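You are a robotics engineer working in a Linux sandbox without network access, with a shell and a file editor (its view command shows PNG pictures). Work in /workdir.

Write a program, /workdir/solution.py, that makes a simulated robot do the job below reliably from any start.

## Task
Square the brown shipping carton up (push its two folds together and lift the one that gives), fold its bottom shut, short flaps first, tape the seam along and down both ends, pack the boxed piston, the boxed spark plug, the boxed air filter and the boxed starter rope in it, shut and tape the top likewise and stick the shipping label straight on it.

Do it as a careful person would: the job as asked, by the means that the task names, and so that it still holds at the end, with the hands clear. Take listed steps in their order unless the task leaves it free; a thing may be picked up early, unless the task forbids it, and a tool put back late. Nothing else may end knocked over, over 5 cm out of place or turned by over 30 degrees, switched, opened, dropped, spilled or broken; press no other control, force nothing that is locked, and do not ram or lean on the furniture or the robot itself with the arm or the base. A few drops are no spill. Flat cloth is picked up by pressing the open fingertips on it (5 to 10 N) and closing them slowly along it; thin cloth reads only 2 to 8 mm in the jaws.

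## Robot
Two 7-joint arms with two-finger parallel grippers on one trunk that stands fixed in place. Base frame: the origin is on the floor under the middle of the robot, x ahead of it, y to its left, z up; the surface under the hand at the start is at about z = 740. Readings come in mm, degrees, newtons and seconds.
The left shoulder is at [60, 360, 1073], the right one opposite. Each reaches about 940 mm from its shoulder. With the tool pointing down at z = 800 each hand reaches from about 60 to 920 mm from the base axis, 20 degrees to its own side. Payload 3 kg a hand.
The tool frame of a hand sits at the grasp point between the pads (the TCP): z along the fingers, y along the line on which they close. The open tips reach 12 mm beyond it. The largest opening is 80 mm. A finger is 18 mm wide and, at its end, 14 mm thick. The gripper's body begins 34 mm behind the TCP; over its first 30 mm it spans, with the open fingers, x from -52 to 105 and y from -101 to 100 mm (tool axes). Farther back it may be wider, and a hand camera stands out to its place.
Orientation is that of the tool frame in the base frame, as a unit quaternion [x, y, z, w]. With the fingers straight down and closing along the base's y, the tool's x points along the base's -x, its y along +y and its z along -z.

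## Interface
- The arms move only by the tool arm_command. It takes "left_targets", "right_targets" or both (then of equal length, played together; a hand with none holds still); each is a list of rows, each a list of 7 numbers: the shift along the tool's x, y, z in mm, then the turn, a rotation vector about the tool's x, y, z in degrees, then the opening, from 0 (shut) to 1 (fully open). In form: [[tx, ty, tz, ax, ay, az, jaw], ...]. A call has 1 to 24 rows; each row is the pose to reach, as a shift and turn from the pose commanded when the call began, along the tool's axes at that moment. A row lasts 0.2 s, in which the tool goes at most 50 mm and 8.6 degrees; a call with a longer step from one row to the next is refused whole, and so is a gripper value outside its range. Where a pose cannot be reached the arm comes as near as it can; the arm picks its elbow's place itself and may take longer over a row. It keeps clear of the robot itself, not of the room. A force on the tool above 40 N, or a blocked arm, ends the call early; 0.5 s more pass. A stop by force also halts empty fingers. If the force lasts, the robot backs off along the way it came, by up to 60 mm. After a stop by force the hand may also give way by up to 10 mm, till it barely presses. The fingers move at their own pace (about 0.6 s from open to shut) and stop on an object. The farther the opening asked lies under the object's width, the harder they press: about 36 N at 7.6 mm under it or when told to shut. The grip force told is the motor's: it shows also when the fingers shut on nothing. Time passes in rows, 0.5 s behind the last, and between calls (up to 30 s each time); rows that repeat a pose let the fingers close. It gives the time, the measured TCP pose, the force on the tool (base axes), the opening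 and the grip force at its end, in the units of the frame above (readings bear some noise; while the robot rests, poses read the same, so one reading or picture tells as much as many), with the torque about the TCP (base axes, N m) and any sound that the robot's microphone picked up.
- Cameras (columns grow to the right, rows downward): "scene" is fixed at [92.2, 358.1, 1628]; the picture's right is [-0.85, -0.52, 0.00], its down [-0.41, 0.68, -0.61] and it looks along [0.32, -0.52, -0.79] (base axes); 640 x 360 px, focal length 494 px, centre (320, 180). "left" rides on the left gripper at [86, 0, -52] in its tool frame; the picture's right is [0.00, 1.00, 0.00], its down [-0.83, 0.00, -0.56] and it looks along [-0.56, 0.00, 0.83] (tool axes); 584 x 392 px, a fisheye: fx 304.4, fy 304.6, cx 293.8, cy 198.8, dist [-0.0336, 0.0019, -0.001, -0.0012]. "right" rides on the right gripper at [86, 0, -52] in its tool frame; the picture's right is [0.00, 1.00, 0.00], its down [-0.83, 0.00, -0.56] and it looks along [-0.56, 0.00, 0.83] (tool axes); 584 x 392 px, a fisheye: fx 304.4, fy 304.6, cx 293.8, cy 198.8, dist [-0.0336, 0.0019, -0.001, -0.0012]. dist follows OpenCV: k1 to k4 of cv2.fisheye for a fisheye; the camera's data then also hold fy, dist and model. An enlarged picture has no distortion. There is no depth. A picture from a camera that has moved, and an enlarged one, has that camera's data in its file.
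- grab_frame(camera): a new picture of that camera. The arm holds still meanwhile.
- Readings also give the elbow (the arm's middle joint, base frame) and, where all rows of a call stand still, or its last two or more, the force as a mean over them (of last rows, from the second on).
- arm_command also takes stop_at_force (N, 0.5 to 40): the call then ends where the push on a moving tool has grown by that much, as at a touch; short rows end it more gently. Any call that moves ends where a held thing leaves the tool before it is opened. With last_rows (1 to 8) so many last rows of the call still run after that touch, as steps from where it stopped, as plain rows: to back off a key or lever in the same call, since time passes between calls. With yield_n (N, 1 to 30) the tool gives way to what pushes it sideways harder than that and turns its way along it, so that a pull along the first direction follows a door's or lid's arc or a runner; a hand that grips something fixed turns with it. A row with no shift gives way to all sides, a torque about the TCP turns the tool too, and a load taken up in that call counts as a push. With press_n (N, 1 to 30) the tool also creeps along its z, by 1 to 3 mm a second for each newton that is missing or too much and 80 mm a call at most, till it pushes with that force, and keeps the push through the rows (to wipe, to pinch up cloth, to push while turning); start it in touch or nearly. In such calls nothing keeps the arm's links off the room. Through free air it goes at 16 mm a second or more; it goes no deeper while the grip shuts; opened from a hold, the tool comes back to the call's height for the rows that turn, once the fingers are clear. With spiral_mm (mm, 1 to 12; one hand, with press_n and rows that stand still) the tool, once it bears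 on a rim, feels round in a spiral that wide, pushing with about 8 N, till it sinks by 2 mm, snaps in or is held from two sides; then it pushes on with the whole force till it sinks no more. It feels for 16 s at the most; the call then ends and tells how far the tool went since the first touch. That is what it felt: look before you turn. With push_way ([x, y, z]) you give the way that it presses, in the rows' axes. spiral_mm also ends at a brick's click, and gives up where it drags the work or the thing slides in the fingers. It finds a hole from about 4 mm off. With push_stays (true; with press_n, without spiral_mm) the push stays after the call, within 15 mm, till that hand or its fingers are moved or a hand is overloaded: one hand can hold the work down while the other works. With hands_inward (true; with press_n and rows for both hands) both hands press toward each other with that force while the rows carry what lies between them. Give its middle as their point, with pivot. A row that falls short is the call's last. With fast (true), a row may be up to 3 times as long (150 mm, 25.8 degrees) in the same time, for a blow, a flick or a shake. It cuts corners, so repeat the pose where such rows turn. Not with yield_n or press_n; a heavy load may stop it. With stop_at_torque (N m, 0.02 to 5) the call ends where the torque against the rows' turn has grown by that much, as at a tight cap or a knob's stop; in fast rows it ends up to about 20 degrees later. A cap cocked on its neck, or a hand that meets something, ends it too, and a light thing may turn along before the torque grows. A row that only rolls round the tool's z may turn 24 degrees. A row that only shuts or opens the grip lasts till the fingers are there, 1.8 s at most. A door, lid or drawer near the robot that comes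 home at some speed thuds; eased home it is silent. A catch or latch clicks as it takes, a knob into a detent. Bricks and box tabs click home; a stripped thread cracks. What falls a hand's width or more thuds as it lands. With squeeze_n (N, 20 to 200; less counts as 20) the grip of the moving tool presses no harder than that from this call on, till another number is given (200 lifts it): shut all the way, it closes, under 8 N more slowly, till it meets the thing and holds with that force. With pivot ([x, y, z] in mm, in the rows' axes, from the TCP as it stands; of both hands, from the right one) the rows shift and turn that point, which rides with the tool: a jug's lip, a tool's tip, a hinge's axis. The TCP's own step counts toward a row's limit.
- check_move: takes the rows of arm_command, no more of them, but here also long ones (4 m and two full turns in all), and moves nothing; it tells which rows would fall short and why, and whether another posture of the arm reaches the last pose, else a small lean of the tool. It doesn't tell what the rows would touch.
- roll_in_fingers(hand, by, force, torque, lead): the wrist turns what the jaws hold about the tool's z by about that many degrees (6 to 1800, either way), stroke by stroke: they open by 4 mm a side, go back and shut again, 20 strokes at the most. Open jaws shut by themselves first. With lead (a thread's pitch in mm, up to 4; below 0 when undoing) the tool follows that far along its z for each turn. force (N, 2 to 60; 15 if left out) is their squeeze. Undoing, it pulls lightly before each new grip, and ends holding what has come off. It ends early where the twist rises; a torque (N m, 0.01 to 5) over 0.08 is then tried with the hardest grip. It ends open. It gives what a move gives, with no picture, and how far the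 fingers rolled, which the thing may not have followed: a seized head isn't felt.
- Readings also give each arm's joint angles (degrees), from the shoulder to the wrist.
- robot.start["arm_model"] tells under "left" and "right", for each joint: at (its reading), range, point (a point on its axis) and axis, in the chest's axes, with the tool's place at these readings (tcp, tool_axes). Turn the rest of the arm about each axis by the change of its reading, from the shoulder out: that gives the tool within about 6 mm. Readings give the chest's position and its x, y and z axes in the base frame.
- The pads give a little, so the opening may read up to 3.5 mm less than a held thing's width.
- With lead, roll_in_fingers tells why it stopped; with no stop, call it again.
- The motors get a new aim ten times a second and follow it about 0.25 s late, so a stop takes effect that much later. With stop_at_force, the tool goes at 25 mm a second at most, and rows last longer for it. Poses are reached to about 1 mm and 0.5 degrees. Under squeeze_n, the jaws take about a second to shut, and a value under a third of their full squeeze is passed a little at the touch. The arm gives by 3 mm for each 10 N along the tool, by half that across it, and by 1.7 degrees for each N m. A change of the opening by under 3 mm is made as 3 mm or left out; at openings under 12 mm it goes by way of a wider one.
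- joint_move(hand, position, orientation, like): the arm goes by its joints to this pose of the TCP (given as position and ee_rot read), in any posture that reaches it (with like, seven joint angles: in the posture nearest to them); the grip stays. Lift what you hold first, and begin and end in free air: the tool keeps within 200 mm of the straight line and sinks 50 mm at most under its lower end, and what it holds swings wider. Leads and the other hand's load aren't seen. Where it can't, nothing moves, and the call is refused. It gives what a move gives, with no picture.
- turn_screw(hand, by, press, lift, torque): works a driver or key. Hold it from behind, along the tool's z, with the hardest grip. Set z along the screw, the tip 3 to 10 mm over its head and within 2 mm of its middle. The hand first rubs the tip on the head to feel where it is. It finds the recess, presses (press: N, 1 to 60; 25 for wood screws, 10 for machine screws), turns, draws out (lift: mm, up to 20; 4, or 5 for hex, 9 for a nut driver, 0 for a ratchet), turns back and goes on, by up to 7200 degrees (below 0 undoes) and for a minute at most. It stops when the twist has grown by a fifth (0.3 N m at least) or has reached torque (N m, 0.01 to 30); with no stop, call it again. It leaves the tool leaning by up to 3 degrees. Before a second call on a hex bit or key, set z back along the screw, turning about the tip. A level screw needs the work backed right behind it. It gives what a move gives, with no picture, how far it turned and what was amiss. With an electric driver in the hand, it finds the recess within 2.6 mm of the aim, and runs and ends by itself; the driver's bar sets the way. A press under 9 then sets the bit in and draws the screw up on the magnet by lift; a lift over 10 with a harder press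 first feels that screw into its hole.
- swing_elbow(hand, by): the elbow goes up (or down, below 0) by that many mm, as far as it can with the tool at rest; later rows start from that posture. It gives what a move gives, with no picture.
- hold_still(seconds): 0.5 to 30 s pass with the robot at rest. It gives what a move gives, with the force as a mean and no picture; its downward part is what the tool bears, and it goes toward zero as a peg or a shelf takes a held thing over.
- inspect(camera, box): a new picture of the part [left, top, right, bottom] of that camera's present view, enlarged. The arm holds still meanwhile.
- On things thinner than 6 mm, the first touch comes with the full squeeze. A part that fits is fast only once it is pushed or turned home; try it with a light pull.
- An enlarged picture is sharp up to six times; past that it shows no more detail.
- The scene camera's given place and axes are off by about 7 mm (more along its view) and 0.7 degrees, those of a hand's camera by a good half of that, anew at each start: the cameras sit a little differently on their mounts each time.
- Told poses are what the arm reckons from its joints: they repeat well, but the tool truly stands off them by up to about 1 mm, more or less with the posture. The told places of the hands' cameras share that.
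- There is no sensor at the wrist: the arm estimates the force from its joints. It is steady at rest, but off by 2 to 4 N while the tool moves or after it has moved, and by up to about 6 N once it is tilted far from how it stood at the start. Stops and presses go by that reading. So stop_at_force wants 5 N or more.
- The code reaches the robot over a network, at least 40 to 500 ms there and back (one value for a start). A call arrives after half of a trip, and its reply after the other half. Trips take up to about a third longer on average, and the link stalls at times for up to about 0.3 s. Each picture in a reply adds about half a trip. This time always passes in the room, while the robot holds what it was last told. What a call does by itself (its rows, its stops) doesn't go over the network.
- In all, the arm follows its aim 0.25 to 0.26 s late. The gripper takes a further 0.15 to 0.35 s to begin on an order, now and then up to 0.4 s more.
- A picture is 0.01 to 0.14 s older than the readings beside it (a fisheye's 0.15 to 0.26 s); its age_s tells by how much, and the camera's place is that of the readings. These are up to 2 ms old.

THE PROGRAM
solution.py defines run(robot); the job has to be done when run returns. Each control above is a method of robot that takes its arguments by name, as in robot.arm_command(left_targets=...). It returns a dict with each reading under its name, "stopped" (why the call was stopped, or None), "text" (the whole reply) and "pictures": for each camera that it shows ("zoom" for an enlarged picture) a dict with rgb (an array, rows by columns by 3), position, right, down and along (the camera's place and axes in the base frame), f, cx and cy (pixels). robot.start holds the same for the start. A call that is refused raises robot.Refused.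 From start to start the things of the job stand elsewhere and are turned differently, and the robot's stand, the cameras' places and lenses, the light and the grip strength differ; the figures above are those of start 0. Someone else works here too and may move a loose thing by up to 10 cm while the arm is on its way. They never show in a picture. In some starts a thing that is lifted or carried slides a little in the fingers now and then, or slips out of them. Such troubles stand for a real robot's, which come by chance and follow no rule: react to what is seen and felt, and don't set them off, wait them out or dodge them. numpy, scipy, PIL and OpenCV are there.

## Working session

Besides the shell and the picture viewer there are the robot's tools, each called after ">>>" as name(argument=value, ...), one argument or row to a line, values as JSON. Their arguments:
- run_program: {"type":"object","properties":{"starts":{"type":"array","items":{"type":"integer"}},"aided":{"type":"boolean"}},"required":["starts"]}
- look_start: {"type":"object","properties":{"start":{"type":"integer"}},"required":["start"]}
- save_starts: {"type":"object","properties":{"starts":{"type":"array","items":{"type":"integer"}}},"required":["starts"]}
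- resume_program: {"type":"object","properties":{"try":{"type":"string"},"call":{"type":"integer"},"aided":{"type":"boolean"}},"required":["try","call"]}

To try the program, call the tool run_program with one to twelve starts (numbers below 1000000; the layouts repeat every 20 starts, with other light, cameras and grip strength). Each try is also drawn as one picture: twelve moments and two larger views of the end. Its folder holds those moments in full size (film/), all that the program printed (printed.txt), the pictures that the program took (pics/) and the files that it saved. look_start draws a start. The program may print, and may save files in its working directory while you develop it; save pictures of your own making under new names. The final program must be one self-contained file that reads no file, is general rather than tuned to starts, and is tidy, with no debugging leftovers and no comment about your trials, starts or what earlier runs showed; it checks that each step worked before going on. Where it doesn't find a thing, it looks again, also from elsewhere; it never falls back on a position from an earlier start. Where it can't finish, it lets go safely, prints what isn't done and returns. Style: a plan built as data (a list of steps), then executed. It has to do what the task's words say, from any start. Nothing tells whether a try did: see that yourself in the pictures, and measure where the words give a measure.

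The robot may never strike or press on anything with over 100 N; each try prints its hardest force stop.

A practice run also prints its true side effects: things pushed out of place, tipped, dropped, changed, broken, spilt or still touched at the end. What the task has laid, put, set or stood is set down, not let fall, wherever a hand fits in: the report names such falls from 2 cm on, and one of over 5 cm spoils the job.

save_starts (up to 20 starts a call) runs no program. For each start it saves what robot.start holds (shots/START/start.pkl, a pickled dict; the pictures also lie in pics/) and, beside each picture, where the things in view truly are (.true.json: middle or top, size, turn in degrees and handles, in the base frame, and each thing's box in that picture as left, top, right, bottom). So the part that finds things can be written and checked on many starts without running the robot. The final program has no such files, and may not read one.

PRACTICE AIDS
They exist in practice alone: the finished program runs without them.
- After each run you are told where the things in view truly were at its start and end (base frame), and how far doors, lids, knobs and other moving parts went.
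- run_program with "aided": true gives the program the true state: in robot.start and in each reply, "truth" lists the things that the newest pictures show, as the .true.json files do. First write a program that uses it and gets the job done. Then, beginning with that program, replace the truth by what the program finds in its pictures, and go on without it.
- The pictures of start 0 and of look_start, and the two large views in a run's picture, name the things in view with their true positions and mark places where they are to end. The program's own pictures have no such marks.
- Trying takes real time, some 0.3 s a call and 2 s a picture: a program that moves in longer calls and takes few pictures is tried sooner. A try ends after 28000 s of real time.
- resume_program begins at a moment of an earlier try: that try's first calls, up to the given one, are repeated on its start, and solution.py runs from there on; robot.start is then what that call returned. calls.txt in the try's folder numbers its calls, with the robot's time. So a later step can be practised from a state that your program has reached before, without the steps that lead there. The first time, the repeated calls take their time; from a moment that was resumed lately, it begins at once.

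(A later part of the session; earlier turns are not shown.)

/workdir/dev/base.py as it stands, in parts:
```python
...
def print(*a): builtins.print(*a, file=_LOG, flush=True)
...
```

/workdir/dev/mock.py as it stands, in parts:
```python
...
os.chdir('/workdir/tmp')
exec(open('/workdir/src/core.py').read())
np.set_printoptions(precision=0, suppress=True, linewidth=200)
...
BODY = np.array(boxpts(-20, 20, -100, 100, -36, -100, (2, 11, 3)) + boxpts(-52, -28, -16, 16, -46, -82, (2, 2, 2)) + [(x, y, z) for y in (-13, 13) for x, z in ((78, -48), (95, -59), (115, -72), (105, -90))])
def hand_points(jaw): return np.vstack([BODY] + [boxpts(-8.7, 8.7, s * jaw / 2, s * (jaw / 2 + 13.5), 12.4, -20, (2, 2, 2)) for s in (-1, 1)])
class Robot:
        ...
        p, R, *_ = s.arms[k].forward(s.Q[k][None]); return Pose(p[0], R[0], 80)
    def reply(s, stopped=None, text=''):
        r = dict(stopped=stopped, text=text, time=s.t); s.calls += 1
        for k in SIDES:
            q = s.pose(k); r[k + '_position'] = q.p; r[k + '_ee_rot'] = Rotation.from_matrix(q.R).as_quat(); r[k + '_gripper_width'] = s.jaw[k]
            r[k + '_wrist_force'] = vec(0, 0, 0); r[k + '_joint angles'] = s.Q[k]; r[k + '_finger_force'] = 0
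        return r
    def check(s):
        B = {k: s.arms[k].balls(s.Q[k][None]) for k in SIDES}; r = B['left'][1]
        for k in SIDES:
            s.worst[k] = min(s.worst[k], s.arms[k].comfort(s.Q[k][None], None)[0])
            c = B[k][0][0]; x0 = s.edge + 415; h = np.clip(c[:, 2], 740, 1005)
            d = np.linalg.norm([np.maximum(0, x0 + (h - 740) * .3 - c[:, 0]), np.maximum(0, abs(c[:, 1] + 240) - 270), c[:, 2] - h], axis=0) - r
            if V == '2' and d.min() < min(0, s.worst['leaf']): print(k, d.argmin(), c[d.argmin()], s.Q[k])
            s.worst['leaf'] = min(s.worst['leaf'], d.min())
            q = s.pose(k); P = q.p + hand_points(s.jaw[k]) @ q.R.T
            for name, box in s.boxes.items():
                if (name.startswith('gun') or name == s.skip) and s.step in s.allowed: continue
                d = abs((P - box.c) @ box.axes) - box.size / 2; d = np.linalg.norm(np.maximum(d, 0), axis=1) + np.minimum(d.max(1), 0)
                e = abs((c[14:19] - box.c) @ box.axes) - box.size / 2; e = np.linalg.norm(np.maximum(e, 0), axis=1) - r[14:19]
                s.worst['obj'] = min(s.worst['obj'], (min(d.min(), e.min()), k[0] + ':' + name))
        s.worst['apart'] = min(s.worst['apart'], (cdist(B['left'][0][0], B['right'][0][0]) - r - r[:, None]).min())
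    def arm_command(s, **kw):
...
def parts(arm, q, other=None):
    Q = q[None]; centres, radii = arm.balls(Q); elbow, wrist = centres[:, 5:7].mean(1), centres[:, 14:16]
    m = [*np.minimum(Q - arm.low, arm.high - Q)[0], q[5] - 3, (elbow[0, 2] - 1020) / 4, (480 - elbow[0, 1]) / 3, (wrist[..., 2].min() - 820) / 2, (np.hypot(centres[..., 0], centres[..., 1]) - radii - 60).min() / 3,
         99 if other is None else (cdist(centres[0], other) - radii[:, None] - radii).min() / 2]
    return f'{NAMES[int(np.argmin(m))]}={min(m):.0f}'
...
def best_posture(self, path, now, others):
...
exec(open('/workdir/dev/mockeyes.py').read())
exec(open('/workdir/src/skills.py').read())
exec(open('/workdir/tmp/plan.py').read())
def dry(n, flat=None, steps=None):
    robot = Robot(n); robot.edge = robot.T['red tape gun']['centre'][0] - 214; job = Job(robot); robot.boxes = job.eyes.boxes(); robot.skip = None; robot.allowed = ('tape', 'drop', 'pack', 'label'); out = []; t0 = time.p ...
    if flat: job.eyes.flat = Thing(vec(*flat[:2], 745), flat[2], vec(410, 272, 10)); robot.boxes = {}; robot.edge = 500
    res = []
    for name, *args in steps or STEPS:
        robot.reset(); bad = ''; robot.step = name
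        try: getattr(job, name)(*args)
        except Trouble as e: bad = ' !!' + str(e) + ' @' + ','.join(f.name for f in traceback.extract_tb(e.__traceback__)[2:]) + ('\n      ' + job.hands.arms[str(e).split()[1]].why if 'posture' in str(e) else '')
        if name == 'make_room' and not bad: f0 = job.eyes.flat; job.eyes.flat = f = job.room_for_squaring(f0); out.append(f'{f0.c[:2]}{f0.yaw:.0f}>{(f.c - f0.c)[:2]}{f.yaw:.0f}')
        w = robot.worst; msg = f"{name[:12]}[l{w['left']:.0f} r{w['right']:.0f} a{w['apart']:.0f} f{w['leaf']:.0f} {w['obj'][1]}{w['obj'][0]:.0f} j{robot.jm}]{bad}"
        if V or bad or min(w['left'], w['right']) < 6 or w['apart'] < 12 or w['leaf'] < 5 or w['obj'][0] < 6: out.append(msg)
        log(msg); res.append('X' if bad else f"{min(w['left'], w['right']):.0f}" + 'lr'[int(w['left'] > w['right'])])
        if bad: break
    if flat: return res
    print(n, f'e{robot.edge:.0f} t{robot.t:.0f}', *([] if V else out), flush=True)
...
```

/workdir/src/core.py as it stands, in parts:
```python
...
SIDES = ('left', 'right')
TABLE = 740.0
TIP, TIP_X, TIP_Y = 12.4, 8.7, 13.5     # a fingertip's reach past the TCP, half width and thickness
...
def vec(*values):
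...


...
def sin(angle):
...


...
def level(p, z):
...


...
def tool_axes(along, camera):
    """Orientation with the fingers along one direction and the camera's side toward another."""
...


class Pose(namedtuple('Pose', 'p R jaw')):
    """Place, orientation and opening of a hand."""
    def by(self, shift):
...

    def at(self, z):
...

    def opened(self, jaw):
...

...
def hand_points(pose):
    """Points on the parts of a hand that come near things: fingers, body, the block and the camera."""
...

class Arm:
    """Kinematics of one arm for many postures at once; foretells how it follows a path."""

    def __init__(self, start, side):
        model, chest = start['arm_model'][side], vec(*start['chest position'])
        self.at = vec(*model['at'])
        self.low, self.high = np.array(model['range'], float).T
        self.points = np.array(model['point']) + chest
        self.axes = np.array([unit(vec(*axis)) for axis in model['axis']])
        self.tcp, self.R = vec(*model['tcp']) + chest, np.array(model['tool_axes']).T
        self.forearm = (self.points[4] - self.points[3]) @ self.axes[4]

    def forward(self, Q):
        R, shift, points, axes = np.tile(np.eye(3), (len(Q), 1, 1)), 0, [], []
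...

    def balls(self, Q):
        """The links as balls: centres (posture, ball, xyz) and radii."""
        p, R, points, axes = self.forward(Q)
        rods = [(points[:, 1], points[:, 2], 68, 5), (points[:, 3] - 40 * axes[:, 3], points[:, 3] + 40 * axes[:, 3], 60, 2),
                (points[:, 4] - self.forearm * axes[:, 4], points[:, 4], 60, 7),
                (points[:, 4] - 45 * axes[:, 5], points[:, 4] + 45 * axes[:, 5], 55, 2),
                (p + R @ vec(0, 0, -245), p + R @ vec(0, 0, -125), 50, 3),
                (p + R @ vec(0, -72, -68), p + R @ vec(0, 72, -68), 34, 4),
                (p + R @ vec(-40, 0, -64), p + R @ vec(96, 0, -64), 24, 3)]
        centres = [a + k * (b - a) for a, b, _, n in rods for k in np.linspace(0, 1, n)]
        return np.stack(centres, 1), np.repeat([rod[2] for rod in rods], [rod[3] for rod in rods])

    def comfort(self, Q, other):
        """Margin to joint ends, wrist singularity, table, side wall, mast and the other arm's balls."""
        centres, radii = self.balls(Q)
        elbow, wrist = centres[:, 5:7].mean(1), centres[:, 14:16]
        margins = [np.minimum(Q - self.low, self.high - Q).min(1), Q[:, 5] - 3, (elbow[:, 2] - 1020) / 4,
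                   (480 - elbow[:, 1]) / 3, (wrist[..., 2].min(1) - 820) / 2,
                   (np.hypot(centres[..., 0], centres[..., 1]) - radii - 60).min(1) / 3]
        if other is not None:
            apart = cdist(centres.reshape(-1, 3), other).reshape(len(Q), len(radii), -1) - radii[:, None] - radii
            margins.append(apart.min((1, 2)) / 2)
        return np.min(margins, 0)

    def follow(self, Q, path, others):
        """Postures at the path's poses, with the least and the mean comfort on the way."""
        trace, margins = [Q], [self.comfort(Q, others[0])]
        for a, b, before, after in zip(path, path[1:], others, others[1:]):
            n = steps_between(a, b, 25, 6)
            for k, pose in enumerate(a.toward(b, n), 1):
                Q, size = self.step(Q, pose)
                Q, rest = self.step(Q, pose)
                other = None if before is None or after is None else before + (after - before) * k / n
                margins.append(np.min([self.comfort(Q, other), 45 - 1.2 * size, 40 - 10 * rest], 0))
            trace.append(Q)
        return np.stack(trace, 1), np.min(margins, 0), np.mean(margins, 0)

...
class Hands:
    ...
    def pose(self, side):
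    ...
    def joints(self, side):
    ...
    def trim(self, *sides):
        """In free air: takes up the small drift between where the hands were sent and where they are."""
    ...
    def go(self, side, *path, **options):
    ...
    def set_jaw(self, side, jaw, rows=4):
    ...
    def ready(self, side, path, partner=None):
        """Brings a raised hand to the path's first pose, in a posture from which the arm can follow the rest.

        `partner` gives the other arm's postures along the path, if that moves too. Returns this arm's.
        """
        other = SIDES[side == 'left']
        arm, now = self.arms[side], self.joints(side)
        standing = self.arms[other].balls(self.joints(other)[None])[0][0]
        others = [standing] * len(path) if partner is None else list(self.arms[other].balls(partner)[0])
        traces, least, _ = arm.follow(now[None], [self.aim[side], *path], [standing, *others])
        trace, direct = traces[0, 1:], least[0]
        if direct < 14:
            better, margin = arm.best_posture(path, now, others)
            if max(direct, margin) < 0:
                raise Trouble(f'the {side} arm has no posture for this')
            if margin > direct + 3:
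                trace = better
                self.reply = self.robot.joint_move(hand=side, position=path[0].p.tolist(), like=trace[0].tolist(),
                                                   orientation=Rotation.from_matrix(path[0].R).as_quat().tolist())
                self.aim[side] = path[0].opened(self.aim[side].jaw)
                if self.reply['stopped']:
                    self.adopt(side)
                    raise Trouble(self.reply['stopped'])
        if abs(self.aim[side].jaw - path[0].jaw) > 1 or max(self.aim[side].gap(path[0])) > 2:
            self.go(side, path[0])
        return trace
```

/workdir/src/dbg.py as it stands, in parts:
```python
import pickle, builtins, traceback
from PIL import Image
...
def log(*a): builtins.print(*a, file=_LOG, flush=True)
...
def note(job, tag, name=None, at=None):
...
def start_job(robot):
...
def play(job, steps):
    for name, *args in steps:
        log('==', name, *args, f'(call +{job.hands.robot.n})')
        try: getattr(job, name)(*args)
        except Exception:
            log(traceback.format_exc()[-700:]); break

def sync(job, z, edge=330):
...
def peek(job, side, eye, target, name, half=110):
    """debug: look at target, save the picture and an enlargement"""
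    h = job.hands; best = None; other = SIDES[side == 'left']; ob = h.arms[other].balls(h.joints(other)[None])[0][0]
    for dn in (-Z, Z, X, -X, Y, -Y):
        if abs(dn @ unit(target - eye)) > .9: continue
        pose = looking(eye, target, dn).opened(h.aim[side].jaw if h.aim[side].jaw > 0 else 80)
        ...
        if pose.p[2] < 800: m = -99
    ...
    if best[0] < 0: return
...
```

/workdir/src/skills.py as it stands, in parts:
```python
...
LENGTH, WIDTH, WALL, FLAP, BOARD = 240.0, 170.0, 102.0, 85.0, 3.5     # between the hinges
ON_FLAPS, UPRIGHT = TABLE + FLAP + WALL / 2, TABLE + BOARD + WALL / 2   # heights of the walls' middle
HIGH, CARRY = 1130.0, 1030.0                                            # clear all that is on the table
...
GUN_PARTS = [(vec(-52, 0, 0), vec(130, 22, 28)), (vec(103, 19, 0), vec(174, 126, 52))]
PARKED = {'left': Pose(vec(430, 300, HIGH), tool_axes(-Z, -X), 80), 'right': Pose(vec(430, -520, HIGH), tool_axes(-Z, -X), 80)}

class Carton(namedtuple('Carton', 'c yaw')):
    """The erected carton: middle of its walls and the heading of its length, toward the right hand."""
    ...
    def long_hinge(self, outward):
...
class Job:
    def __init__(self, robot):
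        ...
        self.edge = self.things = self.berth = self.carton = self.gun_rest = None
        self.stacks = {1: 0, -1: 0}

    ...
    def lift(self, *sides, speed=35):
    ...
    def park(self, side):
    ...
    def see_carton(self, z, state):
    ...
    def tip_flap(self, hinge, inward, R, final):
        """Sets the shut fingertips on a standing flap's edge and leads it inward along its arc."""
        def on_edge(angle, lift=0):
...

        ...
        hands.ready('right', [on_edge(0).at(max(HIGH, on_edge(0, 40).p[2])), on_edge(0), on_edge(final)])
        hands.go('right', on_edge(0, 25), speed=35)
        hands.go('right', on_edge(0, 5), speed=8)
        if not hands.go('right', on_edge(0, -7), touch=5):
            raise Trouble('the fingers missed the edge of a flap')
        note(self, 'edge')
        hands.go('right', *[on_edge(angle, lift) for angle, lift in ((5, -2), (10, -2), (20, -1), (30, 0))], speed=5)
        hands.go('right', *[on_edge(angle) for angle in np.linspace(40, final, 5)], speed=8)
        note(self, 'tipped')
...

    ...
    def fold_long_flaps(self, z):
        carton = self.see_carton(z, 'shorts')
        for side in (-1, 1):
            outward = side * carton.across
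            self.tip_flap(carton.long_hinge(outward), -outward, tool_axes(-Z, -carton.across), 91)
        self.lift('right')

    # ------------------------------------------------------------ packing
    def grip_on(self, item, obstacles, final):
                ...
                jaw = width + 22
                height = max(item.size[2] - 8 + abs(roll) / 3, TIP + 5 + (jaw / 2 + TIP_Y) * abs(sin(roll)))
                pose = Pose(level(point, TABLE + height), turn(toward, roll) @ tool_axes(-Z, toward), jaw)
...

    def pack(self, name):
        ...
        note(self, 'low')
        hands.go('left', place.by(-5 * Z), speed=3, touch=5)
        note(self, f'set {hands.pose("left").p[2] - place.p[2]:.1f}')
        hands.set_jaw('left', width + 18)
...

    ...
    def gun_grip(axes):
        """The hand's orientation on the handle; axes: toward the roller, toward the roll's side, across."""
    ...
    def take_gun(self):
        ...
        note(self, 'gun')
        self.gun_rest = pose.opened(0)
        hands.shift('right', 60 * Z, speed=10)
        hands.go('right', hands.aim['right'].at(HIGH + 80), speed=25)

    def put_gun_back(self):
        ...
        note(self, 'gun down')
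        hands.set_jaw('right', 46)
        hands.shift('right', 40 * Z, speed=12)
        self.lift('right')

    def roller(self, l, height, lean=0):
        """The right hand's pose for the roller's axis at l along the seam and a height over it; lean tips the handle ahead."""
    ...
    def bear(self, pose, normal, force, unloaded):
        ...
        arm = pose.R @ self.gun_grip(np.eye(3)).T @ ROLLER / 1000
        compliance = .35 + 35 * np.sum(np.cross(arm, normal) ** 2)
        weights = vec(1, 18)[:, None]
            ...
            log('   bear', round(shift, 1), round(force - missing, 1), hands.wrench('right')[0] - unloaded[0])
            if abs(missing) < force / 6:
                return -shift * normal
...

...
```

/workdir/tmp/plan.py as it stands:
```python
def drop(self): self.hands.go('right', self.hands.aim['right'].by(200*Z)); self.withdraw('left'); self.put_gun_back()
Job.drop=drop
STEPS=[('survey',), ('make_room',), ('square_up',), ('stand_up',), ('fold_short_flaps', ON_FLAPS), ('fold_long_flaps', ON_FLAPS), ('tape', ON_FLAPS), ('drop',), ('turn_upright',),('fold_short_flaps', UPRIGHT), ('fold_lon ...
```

View /workdir/tmp/a.png

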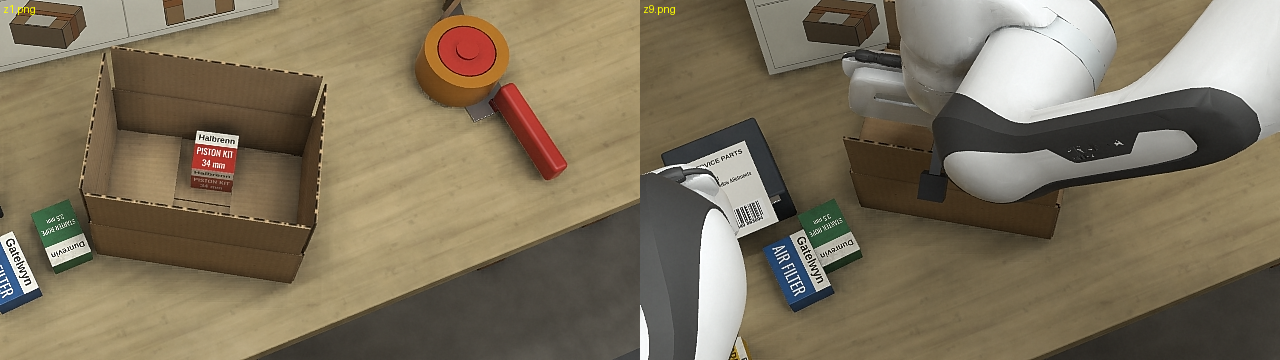

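```bash
cd /workdir
cat > tmp/s4.py <<'EOF'
import sys; sys.argv=sys.argv[:1]
exec(open('/workdir/dev/mock.py').read())
r=Robot(3); a=r.arms['left']; print(a.low,a.high)
for c,yaw in (((498,-200),240),((448,-200),249),((523,-200),237)):
  k=Carton(vec(*c,792),yaw)
  for side in (-1,1):
    o=side*k.across; P=Pose(level(k.c+28*o,768),tool_axes(-Z,-o),0)
    tr,m=a.best_posture([P.at(1030),P],vec(10,-33,0,142,0,71,10),[None,None]); q=tr[-1]
    p,R,pts,ax=a.forward(q[None]); B=np.array([k.along,k.across,Z])
    d=pts[0,5]-level(k.c,0); c6=pts[0,5]+ax[0,5]*((p[0]-pts[0,5])@ax[0,5])
    print(c,side,round(m),q,'j6 centre',B@(c6-level(k.c,0)),'axis',B@ax[0,5]*100,'fore',B@ax[0,4]*100)
EOF
python3 tmp/s4.py
```

```text
[-164.  -99. -164.    6. -164.  -33. -209.] [164.  99. 164. 174. 164. 179. 119.]
(498, -200) -1 36 [  48.   49.    5.   93.   -6.   39. -154.] j6 centre [ -39. -107.  975.] axis [-89.  45.   0.] fore [-28. -57.  77.]
(498, -200) 1 38 [51. 57. -0. 75.  0. 47. 21.] j6 centre [-32. -54. 975.] axis [-93.  36.   0.] fore [-27. -69.  68.]
(448, -200) -1 33 [  48.   45.    9.  100.  -11.   36. -138.] j6 centre [-59. -93. 975.] axis [-74.  67.   0.] fore [-39. -43.  81.]
(448, -200) 1 37 [50. 52.  5. 87. -5. 42. 36.] j6 centre [-52. -43. 975.] axis [-81.  59.   0.] fore [-39. -54.  74.]
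(523, -200) -1 38 [  48.   51.    4.   88.   -4.   41. -160.] j6 centre [ -31. -111.  975.] axis [-94.  35.   0.] fore [-23. -62.  75.]
(523, -200) 1 34 [49. 61.  1. 68. -1. 51. 17.] j6 centre [-26. -56. 975.] axis [-96.  30.   0.] fore [-23. -74.  63.]
```

```bash
cd /workdir && python3 - <<'EOF'
s=open('src/skills.py').read()
s=s.replace("ON_FLAPS, UPRIGHT = TABLE + FLAP + WALL / 2, TABLE + BOARD + WALL / 2   #","ON_FLAPS, UPRIGHT = TABLE + FLAP + WALL / 2, TABLE + 1 + WALL / 2       #")
s=s.replace("self.stacks = {1: 0, -1: 0}","self.stacks = {-1: 0, 1: 0}")
s=s.replace("height = max(item.size[2] - 8 + abs(roll) / 3, TIP + 5 + (jaw / 2 + TIP_Y) * abs(sin(roll)))","height = max(item.size[2] - 6, 28, TIP + 5 + (jaw / 2 + TIP_Y) * abs(sin(roll)))")
s=s.replace("""        hands.go('left', place.by(-5 * Z), speed=3, touch=5)
""","""        hands.go('left', place.at(max(place.p[2] - 3, TABLE + 31)), speed=3, touch=5)
""")
s=s.replace("""        note(self, 'edge')
        hands.go('right', *[on_edge(angle, lift) for angle, lift in ((5, -2), (10, -2), (20, -1), (30, 0))], speed=5)
""","""        felt = np.clip(hands.aim['right'].p[2] - on_edge(0).p[2], -3, 3)
        note(self, f'edge {felt:.1f}')
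        hands.go('right', *[on_edge(angle, felt + lift) for angle, lift in ((0, -1.5), (5, -2.5), (10, -2.5), (20, -1.5), (30, 0))], speed=5)
""")
s=s.replace("""        hands.go('right', on_edge(0, 25), speed=35)
""","""        hands.go('right', on_edge(0, 25), speed=35)
        hands.trim('right')
""")
open('src/skills.py','w').write(s)
s=open('src/dbg.py').read()
s=s.replace("log(traceback.format_exc()[-700:]); break","log('FAILED', [f'{f.name}:{f.lineno}' for f in traceback.extract_tb(sys.exc_info()[2])], repr(sys.exc_info()[1])[:300]); return False\n    return True").replace("import pickle, builtins","import sys, pickle, builtins")
open('src/dbg.py','w').write(s)
EOF
cat > tmp/r.py <<'EOF'
def pic(job, n): job.park('left'); note(job, n, n)
Job.pic = pic
def run(robot):
    job = start_job(robot); sync(job, UPRIGHT); job.things = {}
    play(job, [('pack', n) for n in ('piston', 'plug', 'filter', 'rope')] + [('pic', 'z1'), ('fold_short_flaps', UPRIGHT), ('fold_long_flaps', UPRIGHT), ('see_carton', UPRIGHT, 'longs'), ('take_gun',), ('hold_shut',), ('tape',), ('park', 'left'), ('put_gun_back',)])
    note(job, 'end', 'z9')
EOF
src/mk eyes_truth.py tmp/r.py
```

```text
ok
```

>>> resume_program(
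  try="041_start3",
  call=221,
  aided=true,
)

```text
start 3: the program ran to its end; ended at 818 s after 255 calls; force stops 0; side effects: parcel back top is still touched; parcel gun is still touched; picture: runs/044_start3/film.png
truly, at the start (base frame, mm): brown shipping carton middle [505.0, -54.0, 742.0], turned -82.0 degrees; boxed piston middle [410.0, 161.0, 768.0], turned -121.0 degrees; brown shipping carton inside top [461.0, -61.0, 828.0], turned -82.0 degrees; boxed spark plug middle [430.0, 283.0, 753.0], turned 68.0 degrees; boxed air filter middle [533.0, 198.0, 757.0], turned -176.0 degrees; boxed starter rope middle [553.0, 120.0, 755.0], turned 91.0 degrees; shipping label middle [633.0, 239.0, 815.0], turned -87.0 degrees; brown shipping carton back top flap middle [623.0, -209.0, 752.0], turned to 0.0 degrees (shut 90.0, open 0.0); brown shipping carton back wall middle [530.0, -222.0, 752.0], turned to 178.0 degrees (shut 90.0, open 0.0); label feeder middle [659.0, 240.0, 777.0], turned -87.0 degrees; brown shipping carton front top flap middle [598.0, -41.0, 742.0], turned to 0.0 degrees (shut 90.0, open 0.0); brown shipping carton back bottom flap middle [437.0, -236.0, 752.0], turned to 0.0 degrees (shut 90.0, open 0.0); brown shipping carton left top flap middle [589.0, -7.0, 749.0], turned to 0.0 degrees (shut 90.0, open 0.0); brown shipping carton left wall middle [500.0, -19.0, 749.0], turned to 2.0 degrees (shut 90.0, open 0.0); brown shipping carton front bottom flap middle [413.0, -68.0, 742.0], turned to 0.0 degrees (shut 90.0, open 0.0); brown shipping carton left bottom flap middle [411.0, -32.0, 749.0], turned to 0.0 degrees (shut 90.0, open 0.0)
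truly, at the end (base frame, mm): brown shipping carton middle [571.0, -242.0, 792.0], turned -121.0 degrees; boxed air filter middle [530.0, -218.0, 786.0], turned 150.0 degrees; brown shipping carton back top flap middle [458.0, -178.0, 843.0], turned to 90.3 degrees (shut 90.0, open 0.0); red tape gun middle [394.0, -342.0, 930.0], turned 60.0 degrees; brown shipping carton back wall middle [421.0, -156.0, 792.0], turned to 91.4 degrees (shut 90.0, open 0.0); brown shipping carton right top flap middle [455.0, -266.0, 839.0], turned to 90.0 degrees (shut 90.0, open 0.0); brown shipping carton left top flap middle [537.0, -132.0, 839.0], turned to 90.0 degrees (shut 90.0, open 0.0); brown shipping carton right wall middle [433.0, -303.0, 792.0], turned to 88.6 degrees (shut 90.0, open 0.0); brown shipping carton right bottom flap middle [455.0, -266.0, 745.0], turned to 89.8 degrees (shut 90.0, open 0.0); brown shipping carton front top flap middle [571.0, -242.0, 886.0], turned to 0.5 degrees (shut 90.0, open 0.0); brown shipping carton front bottom flap middle [535.0, -220.0, 742.0], turned to 90.0 degrees (shut 90.0, open 0.0); brown shipping carton left wall middle [559.0, -95.0, 792.0], turned to 88.6 degrees (shut 90.0, open 0.0)
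truly, parts that move: brown shipping carton back top flap turns from 90 (shut) to 0 (open) degrees: 0 at the start, -0.1 to 90.5 on the way, 90.3 at the end; brown shipping carton back wall turns from 90 (shut) to 0 (open) degrees: 178 at the start, 91.3 to 178 on the way, 91.4 at the end; brown shipping carton front top flap turns from 90 (shut) to 0 (open) degrees: 0 at the start, 0 to 0.7 on the way, 0.5 at the end; brown shipping carton back bottom flap turns from 90 (shut) to 0 (open) degrees: 0 at the start, 0 to 90 on the way, 90 at the end; brown shipping carton left top flap turns from 90 (shut) to 0 (open) degrees: 0 at the start, -0.4 to 154.5 on the way, 90 at the end; brown shipping carton left wall turns from 90 (shut) to 0 (open) degrees: 2 at the start, 2 to 88.7 on the way, 88.6 at the end; brown shipping carton front bottom flap turns from 90 (shut) to 0 (open) degrees: 0 at the start, 0 to 90.2 on the way, 90 at the end; brown shipping carton left bottom flap turns from 90 (shut) to 0 (open) degrees: 0 at the start, 0 to 89.9 on the way, 89.8 at the end
```

```bash
cd /workdir && dev/lg 130 170; dev/mv 2 1 z1 z9
```

```text
runs/044_start3
   saw sync off [-1.9  0. ] -1.0 [572.0, -241.0, 792.0] -120 90 lw=88 rb=90 rw=88
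== pack piston (call +2)
   jm left [ 10. -33.  -1. 142.  -0.  71.  10.]
   saw empty off [0. 0.] 0.0 [572.0, -241.0, 792.0] -120 90 lw=88 rw=88
   grip 37 [ 0.  0. -1.] 50.0
   jm left [   0.  -28.   25.  135.   12.   71. -192.]
[435] gripped | l d[ 0.4  0.4 -0.7] F[-3.  -1.1 -0.9] w51.8 | [572.0, -241.0, 792.0] -120 90 bb=90 fb=90 lb=90 lw=88
[446] in | l d[-0.2 -0.5  0.1] F[-4.1 -3.2 -1.5] w51.8 | [572.0, -241.0, 792.0] -120 90 bb=90 fb=90 lw=88 rw=88
[448] low | l d[ 0.4 -0.1 -0.8] F[-3.3 -0.9 -0.6] w51.8 | [572.0, -241.0, 792.0] -120 90 bb=90 fb=90 lb=90 lw=88 rb=90 rw=88
[450] set -0.6 | l d[0. 0. 0.] F[-2.1 -3.4  0.6] w51.8 | [573.0, -241.0, 792.0] -120 90 bb=90 fb=90 lb=90 lw=88 rb=90 rw=88
== pack plug (call +31)
   jm left [  8. -33.   1. 142.   1.  71.   9.]
   saw empty off [0.2 0. ] 0.0 [573.0, -241.0, 792.0] -120 90 lw=88 rw=88
   grip 30 [ 0.  0. -1.] 28.0
   jm left [ -16.  -35.   23.  141.   13.   73. -114.]
[484] gripped | l d[0.7 0.3 0. ] F[-1.2 -1.5 -0.2] w25.2 | [573.0, -241.0, 792.0] -120 90 lb=90 lw=88 rw=88
[496] in | l d[-0.4 -0.4 -0.2] F[-1.5 -1.3 -0.7] w25.2 | [573.0, -241.0, 792.0] -120 90 bb=90 fb=90 lw=88 rw=88
[499] low | l d[ 0.6 -0.1  0.3] F[-2.4 -0.7 -1.8] w25.2 | [573.0, -241.0, 792.0] -120 90 bb=90 fb=90 lb=90 lw=88 rb=90 rw=88
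   > the left forearm leant on something, up to 6 N
[500] set 1.0 | l d[ 0.7 -0.1  1.5] F[-1.3 -3.  -2.1] w25.2 | [572.0, -241.0, 792.0] -120 90 bb=90 fb=90 lb=90 lw=88 rb=90 rw=88
   > the left forearm leant on something, up to 7 N
   > the left forearm leant on something, up to 6 N
== pack filter (call +60)
   saw empty off [0. 0.] 0.0 [573.0, -241.0, 792.0] -120 90 lw=88 rw=88
   grip 1 [ 0.  0. -1.] 28.0
[530] gripped | l d[0.4 0.5 0.2] F[-1.7 -1.7 -0.3] w53.6 | [573.0, -241.0, 792.0] -120 90 bb=90 lb=90 lw=88
[542] in | l d[-0.1  1.3 -0.9] F[-2.1 -2.  -1.1] w53.6 | [573.0, -241.0, 792.0] -120 90 bb=90 fb=90 lw=88 rw=88
[545] low | l d[-0.   0.5 -0.9] F[-2.5 -3.6 -1.8] w53.6 | [573.0, -241.0, 792.0] -120 90 bb=90 fb=90 lb=90 lw=88 rb=90 rw=88
[547] set 0.6 | l d[0. 0. 0.] F[-1.7 -3.2 -2.3] w53.6 | [573.0, -241.0, 792.0] -120 90 bb=90 fb=90 lb=90 lw=88 rb=90 rw=88
== pack rope (call +87)
   saw empty off [0. 0.] 0.0 [573.0, -241.0, 792.0] -120 90 lw=88 rw=88
   grip 21 [ 0.  0. -1.] 28.0
[574] gripped | l d[ 0.6  0.4 -0.5] F[-3.9 -0.8  0.9] w48.5 | [573.0, -241.0, 792.0] -120 90 bb=90 fb=90 lb=90 lw=88
   jm left [  45.   26.   10.   89.   -5.   66. -154.]
[587] in | l d[-0.  -0.3  0.2] F[-3.2 -2.2 -1.8] w48.5 | [573.0, -241.0, 792.0] -120 90 bb=90 fb=90 lw=88 rb=90 rw=88
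[589] low | l d[ 0.1 -0.7  0.3] F[-1.9 -3.3 -1.7] w48.5 | [573.0, -241.0, 792.0] -120 90 bb=90 fb=90 lb=90 rb=90 rw=88
[591] set 3.7 | l d[0. 0. 0.] F[-2.7 -2.6 -0.5] w48.5 | [573.0, -241.0, 792.0] -120 90 bb=90 fb=90 lb=90 lw=88 rb=90 rw=88
== pic z1 (call +114)
   jm left [  7. -33.   2. 142.   1.  71.   8.]
[604] z1 | [573.0, -241.0, 792.0] -120 90 rw=88
== fold_short_flaps 792.0 (call +118)
   saw open off [0. 0.] 0.0 [573.0, -241.0, 792.0] -120 90 lw=88 rw=88
[614] edge 1.0 | r d[0. 0. 0.] F[2.4 1.9 2.6] w0.0 | [573.0, -241.0, 792.0] -120 90 bb=90 fb=90 rb=90 rw=88
[620] tipped | r d[-0.2  0.6  1.1] F[1.9 1.  4.7] w0.0 | [570.0, -250.0, 792.0] -121 90 bb=90 fb=90 lb=90 lw=88 rb=90 rt=78 rw=88
[629] led | r d[0.9 1.  1.5] F[1.5 3.2 6.1] w56.2 | [579.0, -236.0, 792.0] -120 90 bb=90 fb=90 lb=90 lw=88 rb=90 rt=138 rw=88
[632] pinched | r d[0.2 0.9 0.9] F[1.6 5.  3.4] w23.7 | [577.0, -245.0, 792.0] -122 90 bb=90 fb=90 lb=90 lw=88 rb=90 rt=154 rw=88
   saw one short off [ 3.4 -5.9] -3.0 [575.0, -250.0, 792.0] -123 90 lw=88 rt=86 rw=88
[646] edge 0.9 | r d[0. 0. 0.] F[0.5 3.  3.6] w0.0 | [575.0, -250.0, 792.0] -123 90 bb=90 fb=90 lb=90 lw=88 rb=90 rt=86
[652] tipped | r d[-0.2 -0.9  1.4] F[-0.2  0.   5.5] w0.0 | [575.0, -245.0, 792.0] -122 90 bb=90 fb=90 lb=90 lt=78 lw=88 rb=90 rt=86
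[662] led | r d[-0.7 -0.7  0.8] F[ 0.1 -1.5  6.8] w56.2 | [566.0, -257.0, 792.0] -123 90 bb=90 fb=90 lb=90 lt=140 lw=88 rb=90 rt=86 rw=88
[664] pinched | r d[-0.5 -0.2  0. ] F[-1.1  0.6  0.9] w23.7 | [569.0, -249.0, 792.0] -123 90 bb=90 fb=90 lb=90 lt=154 lw=88 rb=90 rt=86
== fold_long_flaps 792.0 (call +158)
   saw shorts off [-5.2  2.4] 0.0 [569.0, -248.0, 792.0] -123 90 lt=85 lw=88 rt=86 rw=88
[678] edge 0.8 | r d[0. 0. 0.] F[1.5 1.8 3.9] w0.0 | [569.0, -248.0, 792.0] -123 90 bb=90 lb=90 lt=85 lw=88 rb=90 rt=86 rw=88
[685] tipped | r d[ 0.2 -0.3  1.9] F[1.3 1.4 6.5] w0.0 | [562.0, -247.0, 792.0] -123 90 bb=90 bt=89 fb=90 lb=90 lt=90 lw=89 rb=90 rt=90 rw=89
[693] edge 0.6 | r d[0. 0. 0.] F[0.4 1.8 2.1] w0.0 | [562.0, -247.0, 792.0] -123 90 bb=90 bt=44 fb=90 lb=90 lt=86 lw=89 rb=90 rt=88 rw=89
[700] tipped | r d[ 0.1  0.8 -0.3] F[1.3 1.4 3. ] w0.0 | [562.0, -245.0, 792.0] -123 90 bb=90 bt=44 fb=90 lb=90 lt=86 lw=89 rb=90 rt=88 rw=89
== see_carton 792.0 longs (call +180)
   saw longs off [-6.8  4.5] 0.0 [562.0, -245.0, 792.0] -123 90 bt=44 lt=86 lw=89 rt=88 rw=89
== take_gun (call +183)
   jm right [  59.  -65.  -59.  140.  -60.   69. -154.]
[721] gun | r d[ 0.1  0.6 -0.2] F[2.  0.7 2.3] w21.8 | [562.0, -245.0, 792.0] -123 90 bt=44 fb=90 lb=90 lt=86 lw=89 rb=90 rt=88 rw=89
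== hold_shut (call +193)
   jm right [ -38.   45.   83.  103.   23.   85. -103.]
[733] jm | r d[ 0.8 -0.2  0.1] F[ 1.2  3.5 -3.6] w21.8 | [562.0, -245.0, 792.0] -123 90 bt=44 lt=86 lw=89 rt=88
   jm left [-24.  52.  92. 133. -66.  43.  16.]
[746] (35, 42, 48, 54) | l d[0.3 0.2 0.1] F[-3.4 -1.6  0.8] w76.2 | r d[-0.1  0.1 -0.6] F[ 1.8  1.1 -2.5] w21.8 | [562.0, -245.0, 792.0] -123 90 bt=50 fb=90 lb=90 lt=86 l
[748] (60, 66, 72) | l d[0.6 0.6 1.2] F[-1.8  0.3  0.3] w43.3 | r d[-0.   0.1 -0.6] F[ 1.9  1.1 -2.5] w21.8 | [570.0, -242.0, 792.0] -121 90 bt=66 fb=90 lt=88 lw=89 rb=90
[750] (78, 84, 90) | l d[1.3 0.2 2.1] F[-0.1 -2.4  3.8] w27.0 | r d[-0.   0.1 -0.6] F[ 1.8  1.1 -2.5] w21.8 | [574.0, -240.0, 792.0] -120 90 bt=87 fb=90 lt=90 lw=89 rb=90
[752] held | l d[ 1.6  0.1 11.5] F[-0.6  0.3 20.4] w27.0 | r d[-0.2  0.3 -0.5] F[ 1.9  1.2 -2.5] w21.8 | [574.0, -240.0, 792.0] -120 90 bt=90 fb=90 lt=90 lw=89 rb=90 rt=9
== tape (call +209)
   bear 0 1.2 [ 0.4  0.9 -0.7]
   bear 3.0 3.2 [ 0.4  2.9 -1.1]
   > heard: rip
   bear 5.0 4.1 [ 1.   4.2 -1.4]
   > the left wrist leant on something, up to 17 N
   bear 0 4.8 [14.7  8.6  4.7]
   > the left wrist leant on something, up to 17 N
   bear 1.5 7.5 [16.3  8.8  7.4]
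   > the left wrist leant on something, up to 17 N
   bear 2.0 10.6 [16.1  8.4 10.5]
   > the left wrist leant on something, up to 17 N
   bear 1.5 7.8 [16.3  8.8  7.7]
[770] on top | l d[ 0.5 -0.2 11.2] F[ 8.5  4.1 21. ] w25.5 | r d[5.1 0.9 3.2] F[19.7 12.9  6.3] w21.8 | [574.0, -241.0, 792.0] -120 90 bt=90 lb=90 lt=92 lw=89 rt=94 rw=89
   > the left wrist leant on something, up to 17 N
[776] aside | l d[ 0.6  0.8 11.6] F[-2.4  4.6 24. ] w30.3 | r d[-0.7  0.4  3.3] F[ 3.3  2.6 10.3] w21.8 | [571.0, -242.0, 792.0] -121 90 bt=90 lb=90 lt=90 lw=89 rb=90 rt=
   > heard: snap
   bear 0 -1.3 [-0.9  0.7 -1.8]
   bear 3.0 -0.6 [-1.2  0.2 -1.6]
   bear 6.0 0.4 [-2.1 -0.2 -1.1]
   bear 9.0 8.3 [-6.3 -7.3  2.1]
   bear 7.2 2.9 [-3.6 -2.5 -1.9]
   bear 9.6 9.1 [-6.6 -8.1  2.1]
   bear 7.3 3.0 [-3.3 -2.8 -1.3]
   bear 9.6 8.6 [-6.4 -8.5  1.2]
   bear 7.6 4.8 [-4.2 -5.  -0.5]
   bear 8.6 4.8 [-4.2 -5.  -0.6]
   bear 9.5 7.1 [-5.1 -7.3  0.9]
   bear 8.6 6.8 [-4.9 -7.   0.5]
   bear 0 6.2 [-5.1 -3.7  3.3]
[805] down | l d[ 0.6  0.4 11.6] F[-1.8  4.  23.6] w30.3 | r d[-0.7 -2.   0.2] F[-0.7 -3.1 -0.6] w21.8 | [571.0, -242.0, 792.0] -121 90 bt=90 lb=90 lt=90 lw=89 rb=90 rt=9
[809] 50 | l d[ 0.7  0.4 11.6] F[-2.9  5.2 25.1] w30.3 | r d[-0.4 -0.3  0. ] F[ 0.1 -1.  -2.7] w21.8 | [571.0, -242.0, 792.0] -121 90 bt=90 lb=90 lt=90 lw=89 rb=90 rt=90 
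[811] 44 | l d[ 0.7  0.4 11.6] F[-2.5  4.5 24.5] w30.3 | r d[-0.4  0.4 -0.2] F[ 0.3  0.1 -5. ] w21.8 | [571.0, -242.0, 792.0] -121 90 bt=90 lb=90 lt=90 lw=89 rb=90 rt=90 
[813] 41 | l d[ 0.7  0.4 11.6] F[-2.1  4.  24.3] w30.3 | r d[ 0.  -0.7 -0.5] F[-1.   0.3 -4.3] w21.8 | [571.0, -242.0, 792.0] -121 90 bt=90 lb=90 lt=90 lw=89 rb=90 rt=90 
[814] 38 | l d[ 0.7  0.4 11.6] F[-2.1  3.6 23.9] w30.3 | r d[-0.1 -0.4 -0.4] F[-0.7 -0.4 -4.1] w21.8 | [571.0, -242.0, 792.0] -121 90 bt=90 lb=90 lt=90 lw=89 rb=90 rt=90 
[816] 35 | l d[ 0.7  0.3 11.6] F[-2.1  4.3 24.1] w30.3 | r d[-0.3 -1.7  0.1] F[-1.  -4.4  0.2] w21.8 | [571.0, -242.0, 792.0] -121 90 bt=90 lb=90 lt=90 lw=89 rb=90 rt=90 
[817] 32 | l d[ 0.7  0.3 11.6] F[-2.1  3.8 23.7] w30.3 | r d[-1.5 -2.6  1.1] F[-3.8 -8.7  3. ] w21.8 | [571.0, -242.0, 792.0] -121 90 bt=90 lb=90 lt=90 lw=89 rb=90 rt=90 
FAILED ['play:367', 'tape:892'] Trouble('the tape is not cut')
[817] end | l d[ 0.7  0.3 11.6] F[-2.1  3.8 23.7] w30.3 | r d[-1.5 -2.6  1.1] F[-3.8 -8.7  3. ] w21.8 | [571.0, -242.0, 792.0] -121 90 bt=90 lb=90 lt=90 lw=89 rb=90 rt=90
```

View /workdir/tmp/a.png

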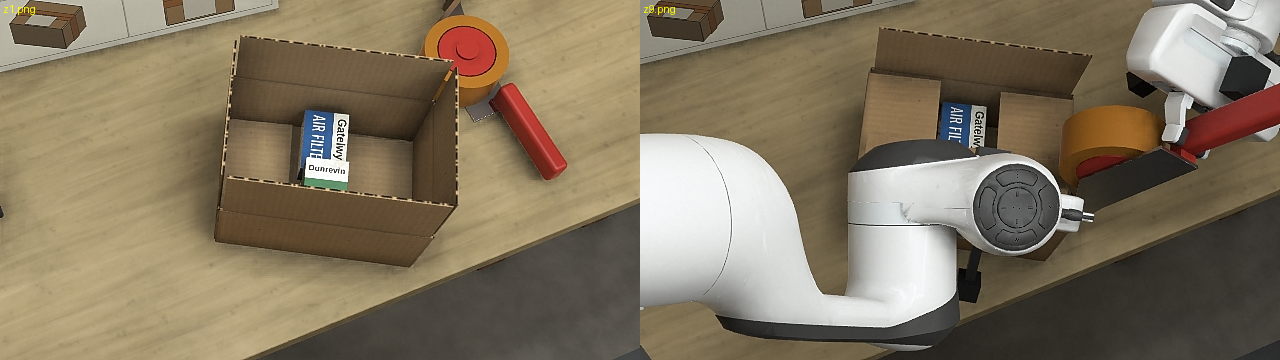

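```bash
cd /workdir
python3 - <<'EOF'
s=open('src/core.py').read()
s=s.replace('''        self.forearm = (self.points[4] - self.points[3]) @ self.axes[4]
''','''        self.forearm = (self.points[4] - self.points[3]) @ self.axes[4]
        self.load = []                  # rods (from, to, radius, balls) of what the hand carries, in its frame
''')
i=s.index('    def balls(self'); j=s.index('    def follow(self')
s=s[:i]+'''    def balls(self, Q):
        """The links and the load as balls: (posture, ball, [x, y, z, radius])."""
        p, R, points, axes = self.forward(Q)
        rods = [(points[:, 1], points[:, 2], 68, 5), (points[:, 3] - 40 * axes[:, 3], points[:, 3] + 40 * axes[:, 3], 60, 2),
                (points[:, 4] - self.forearm * axes[:, 4], points[:, 4], 60, 7),
                (points[:, 4] - 45 * axes[:, 5], points[:, 4] + 45 * axes[:, 5], 55, 2)]
        rods += [(p + R @ a, p + R @ b, radius, n) for a, b, radius, n in HAND_RODS + self.load]
        return np.stack([np.c_[a + k * (b - a), np.full(len(Q), radius)] for a, b, radius, n in rods for k in np.linspace(0, 1, n)], 1)

    def comfort(self, Q, other):
        """Margin to joint ends, wrist singularity, table, side wall, mast and the other arm's balls."""
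        balls = self.balls(Q)
        centres, radii = balls[..., :3], balls[0, :, 3]
        elbow, wrist = centres[:, 5:7].mean(1), centres[:, 14:16]
        margins = [np.minimum(Q - self.low, self.high - Q).min(1), Q[:, 5] - 3, (elbow[:, 2] - 1020) / 4,
                   (480 - elbow[:, 1]) / 3, (wrist[..., 2].min(1) - 820) / 2,
                   (np.hypot(centres[..., 0], centres[..., 1]) - radii - 60).min(1) / 3]
        if other is not None:
            apart = cdist(centres.reshape(-1, 3), other[:, :3]).reshape(len(Q), len(radii), -1) - radii[:, None] - other[:, 3]
            margins.append(apart.min((1, 2)) / 2)
        return np.min(margins, 0)

'''+s[j:]
s=s.replace("self.arms[other].balls(self.joints(other)[None])[0][0]","self.arms[other].balls(self.joints(other)[None])[0]").replace("list(self.arms[other].balls(partner)[0])","list(self.arms[other].balls(partner))")
s=s.replace('''class Arm:
''','''HAND_RODS = [(vec(0, 0, -245), vec(0, 0, -125), 50, 3), (vec(0, -72, -68), vec(0, 72, -68), 34, 4), (vec(-40, 0, -64), vec(96, 0, -64), 24, 3)]


class Arm:
''')
open('src/core.py','w').write(s)
s=open('src/dbg.py').read()
s=s.replace("h.arms[other].balls(h.joints(other)[None])[0][0]","h.arms[other].balls(h.joints(other)[None])[0]")
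open('src/dbg.py','w').write(s)
s=open('src/skills.py').read()
s=s.replace("((0, -1.5), (5, -2.5), (10, -2.5), (20, -1.5), (30, 0))","((0, -4), (5, -5), (10, -5), (20, -3.5), (30, -1))")
s=s.replace("item.size[2] - 6, 28,","item.size[2] - 6, 29,").replace("TABLE + 31)","TABLE + 35)")
s=s.replace("compliance = .35 + 35 * np.sum","compliance = .25 + 18 * np.sum").replace("< force / 6","< force / 5")
s=s.replace("""        carton = self.see_carton(z, 'shorts')
        for side in (-1, 1):
            outward = side * carton.across
            self.tip_flap(carton.long_hinge(outward), -outward, tool_axes(-Z, -carton.across), 91)
        self.lift('right')
""","""        for side, state in ((-1, 'shorts'), (1, 'one long')):
            carton = self.see_carton(z, state)
            outward = side * carton.across
            self.tip_flap(carton.long_hinge(outward), -outward, tool_axes(-Z, -carton.across), 91)
            self.lift('right')
""")
s=s.replace("""        self.gun_rest = pose.opened(0)
""","""        self.gun_rest = pose.opened(0)
        hands.arms['right'].load = [(a @ self.gun_grip(np.eye(3)), b @ self.gun_grip(np.eye(3)), radius, n) for a, b, radius, n in GUN_RODS]
""")
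s=s.replace("""        hands.set_jaw('right', 46)
""","""        hands.set_jaw('right', 46)
        hands.arms['right'].load = []
""")
s=s.replace("PARKED = {","""GUN_RODS = [(vec(-105, 0, 0), vec(0, 0, 0), 18, 4), (vec(40, 5, 0), vec(165, -25, 0), 32, 4), (vec(45, 45, 0), vec(95, 45, 0), 36, 2)]
PARKED = {""")
open('src/skills.py','w').write(s)
s=open('dev/mock.py').read()
s=s.replace("B = {k: s.arms[k].balls(s.Q[k][None]) for k in SIDES}; r = B['left'][1]","B = {k: s.hands.arms[k].balls(s.Q[k][None])[0] for k in SIDES}")
s=s.replace("c = B[k][0][0]; x0","c = B[k][:, :3]; r = B[k][:, 3]; x0")
s=s.replace("s.worst[k] = min(s.worst[k], s.arms[k].comfort","s.worst[k] = min(s.worst[k], s.hands.arms[k].comfort")
s=s.replace("(cdist(B['left'][0][0], B['right'][0][0]) - r - r[:, None]).min()","(cdist(B['left'][:, :3], B['right'][:, :3]) - B['right'][:, 3] - B['left'][:, 3:]).min()")
s=s.replace("Q = q[None]; centres, radii = arm.balls(Q);","Q = q[None]; B = arm.balls(Q); centres, radii = B[..., :3], B[0, :, 3];").replace("(cdist(centres[0], other) - radii[:, None] - radii)","(cdist(centres[0], other[:, :3]) - radii[:, None] - other[:, 3])")
s=s.replace("job = Job(robot); robot.boxes","job = Job(robot); robot.hands = job.hands; robot.boxes")
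s=s.replace("def hand_points(jaw)","def mock_points(jaw)").replace("hand_points(s.jaw[k])","mock_points(s.jaw[k])")
s=s.replace("r[k + '_finger_force'] = 0","r[k + '_finger_force'] = 0; r[k + '_torque'] = vec(0, 0, 0)")
s=s.replace("def reply(s, stopped=None, text=''):","def reply(s, stopped=None, text='heard: snap'):")
s=s.replace("robot.allowed = ('tape', 'drop', 'pack', 'label')","robot.allowed = ('take_gun', 'hold_shut', 'tape', 'put_gun_back', 'pack', 'label')")
open('dev/mock.py','w').write(s)
EOF
cat > tmp/plan.py <<'EOF'
def bear(self, pose, normal, force, unloaded):
    off = -normal * (3 if abs(normal[2]) < .5 else 0)
    self.hands.go('right', pose.by(off)); return off
Job.bear = bear
def seal(z): return [('fold_short_flaps', z), ('fold_long_flaps', z), ('see_carton', z, 'longs'), ('take_gun',), ('hold_shut',), ('tape',), ('park', 'left'), ('put_gun_back',)]
STEPS=[('survey',), ('make_room',), ('square_up',), ('stand_up',)] + seal(ON_FLAPS) + [('turn_upright',)] + seal(UPRIGHT)
EOF
V=1 python3 dev/mock.py 3 2>&1 | grep -v "^    jm\|slide" | cut -c1-260
```

```text
survey[l34 r55 a322 f222 l:label227 j0]
make_room[l24 r16 a102 f130 r:gunB33 j1]
square_up[l20 r16 a66 f186 l:rope22 j1]
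stand_up[l23 r13 a251 f31 r:gunA30 j1]
fold_short_f[l32 r15 a235 f167 r:gunB121 j2]
fold_long_fl[l32 r27 a256 f196 r:gunB212 j0]
see_carton[l32 r55 a311 f306 l:piston326 j0]
take_gun[l32 r25 a348 f51 l:piston326 j1]
       -3: mast=27 other=16 sing=27 other=7 mast=13 other=2 q0=[ 60.  -6.   6. 130.  17.  33. -34.]
hold_shut[l32 r37 a98 f89 r:feeder270 j1] !!the left arm has no posture for this @ready
      -3: mast=27 other=16 sing=27 other=7 mast=13 other=2 q0=[ 60.  -6.   6. 130.  17.  33. -34.]
3 e330 t266
```

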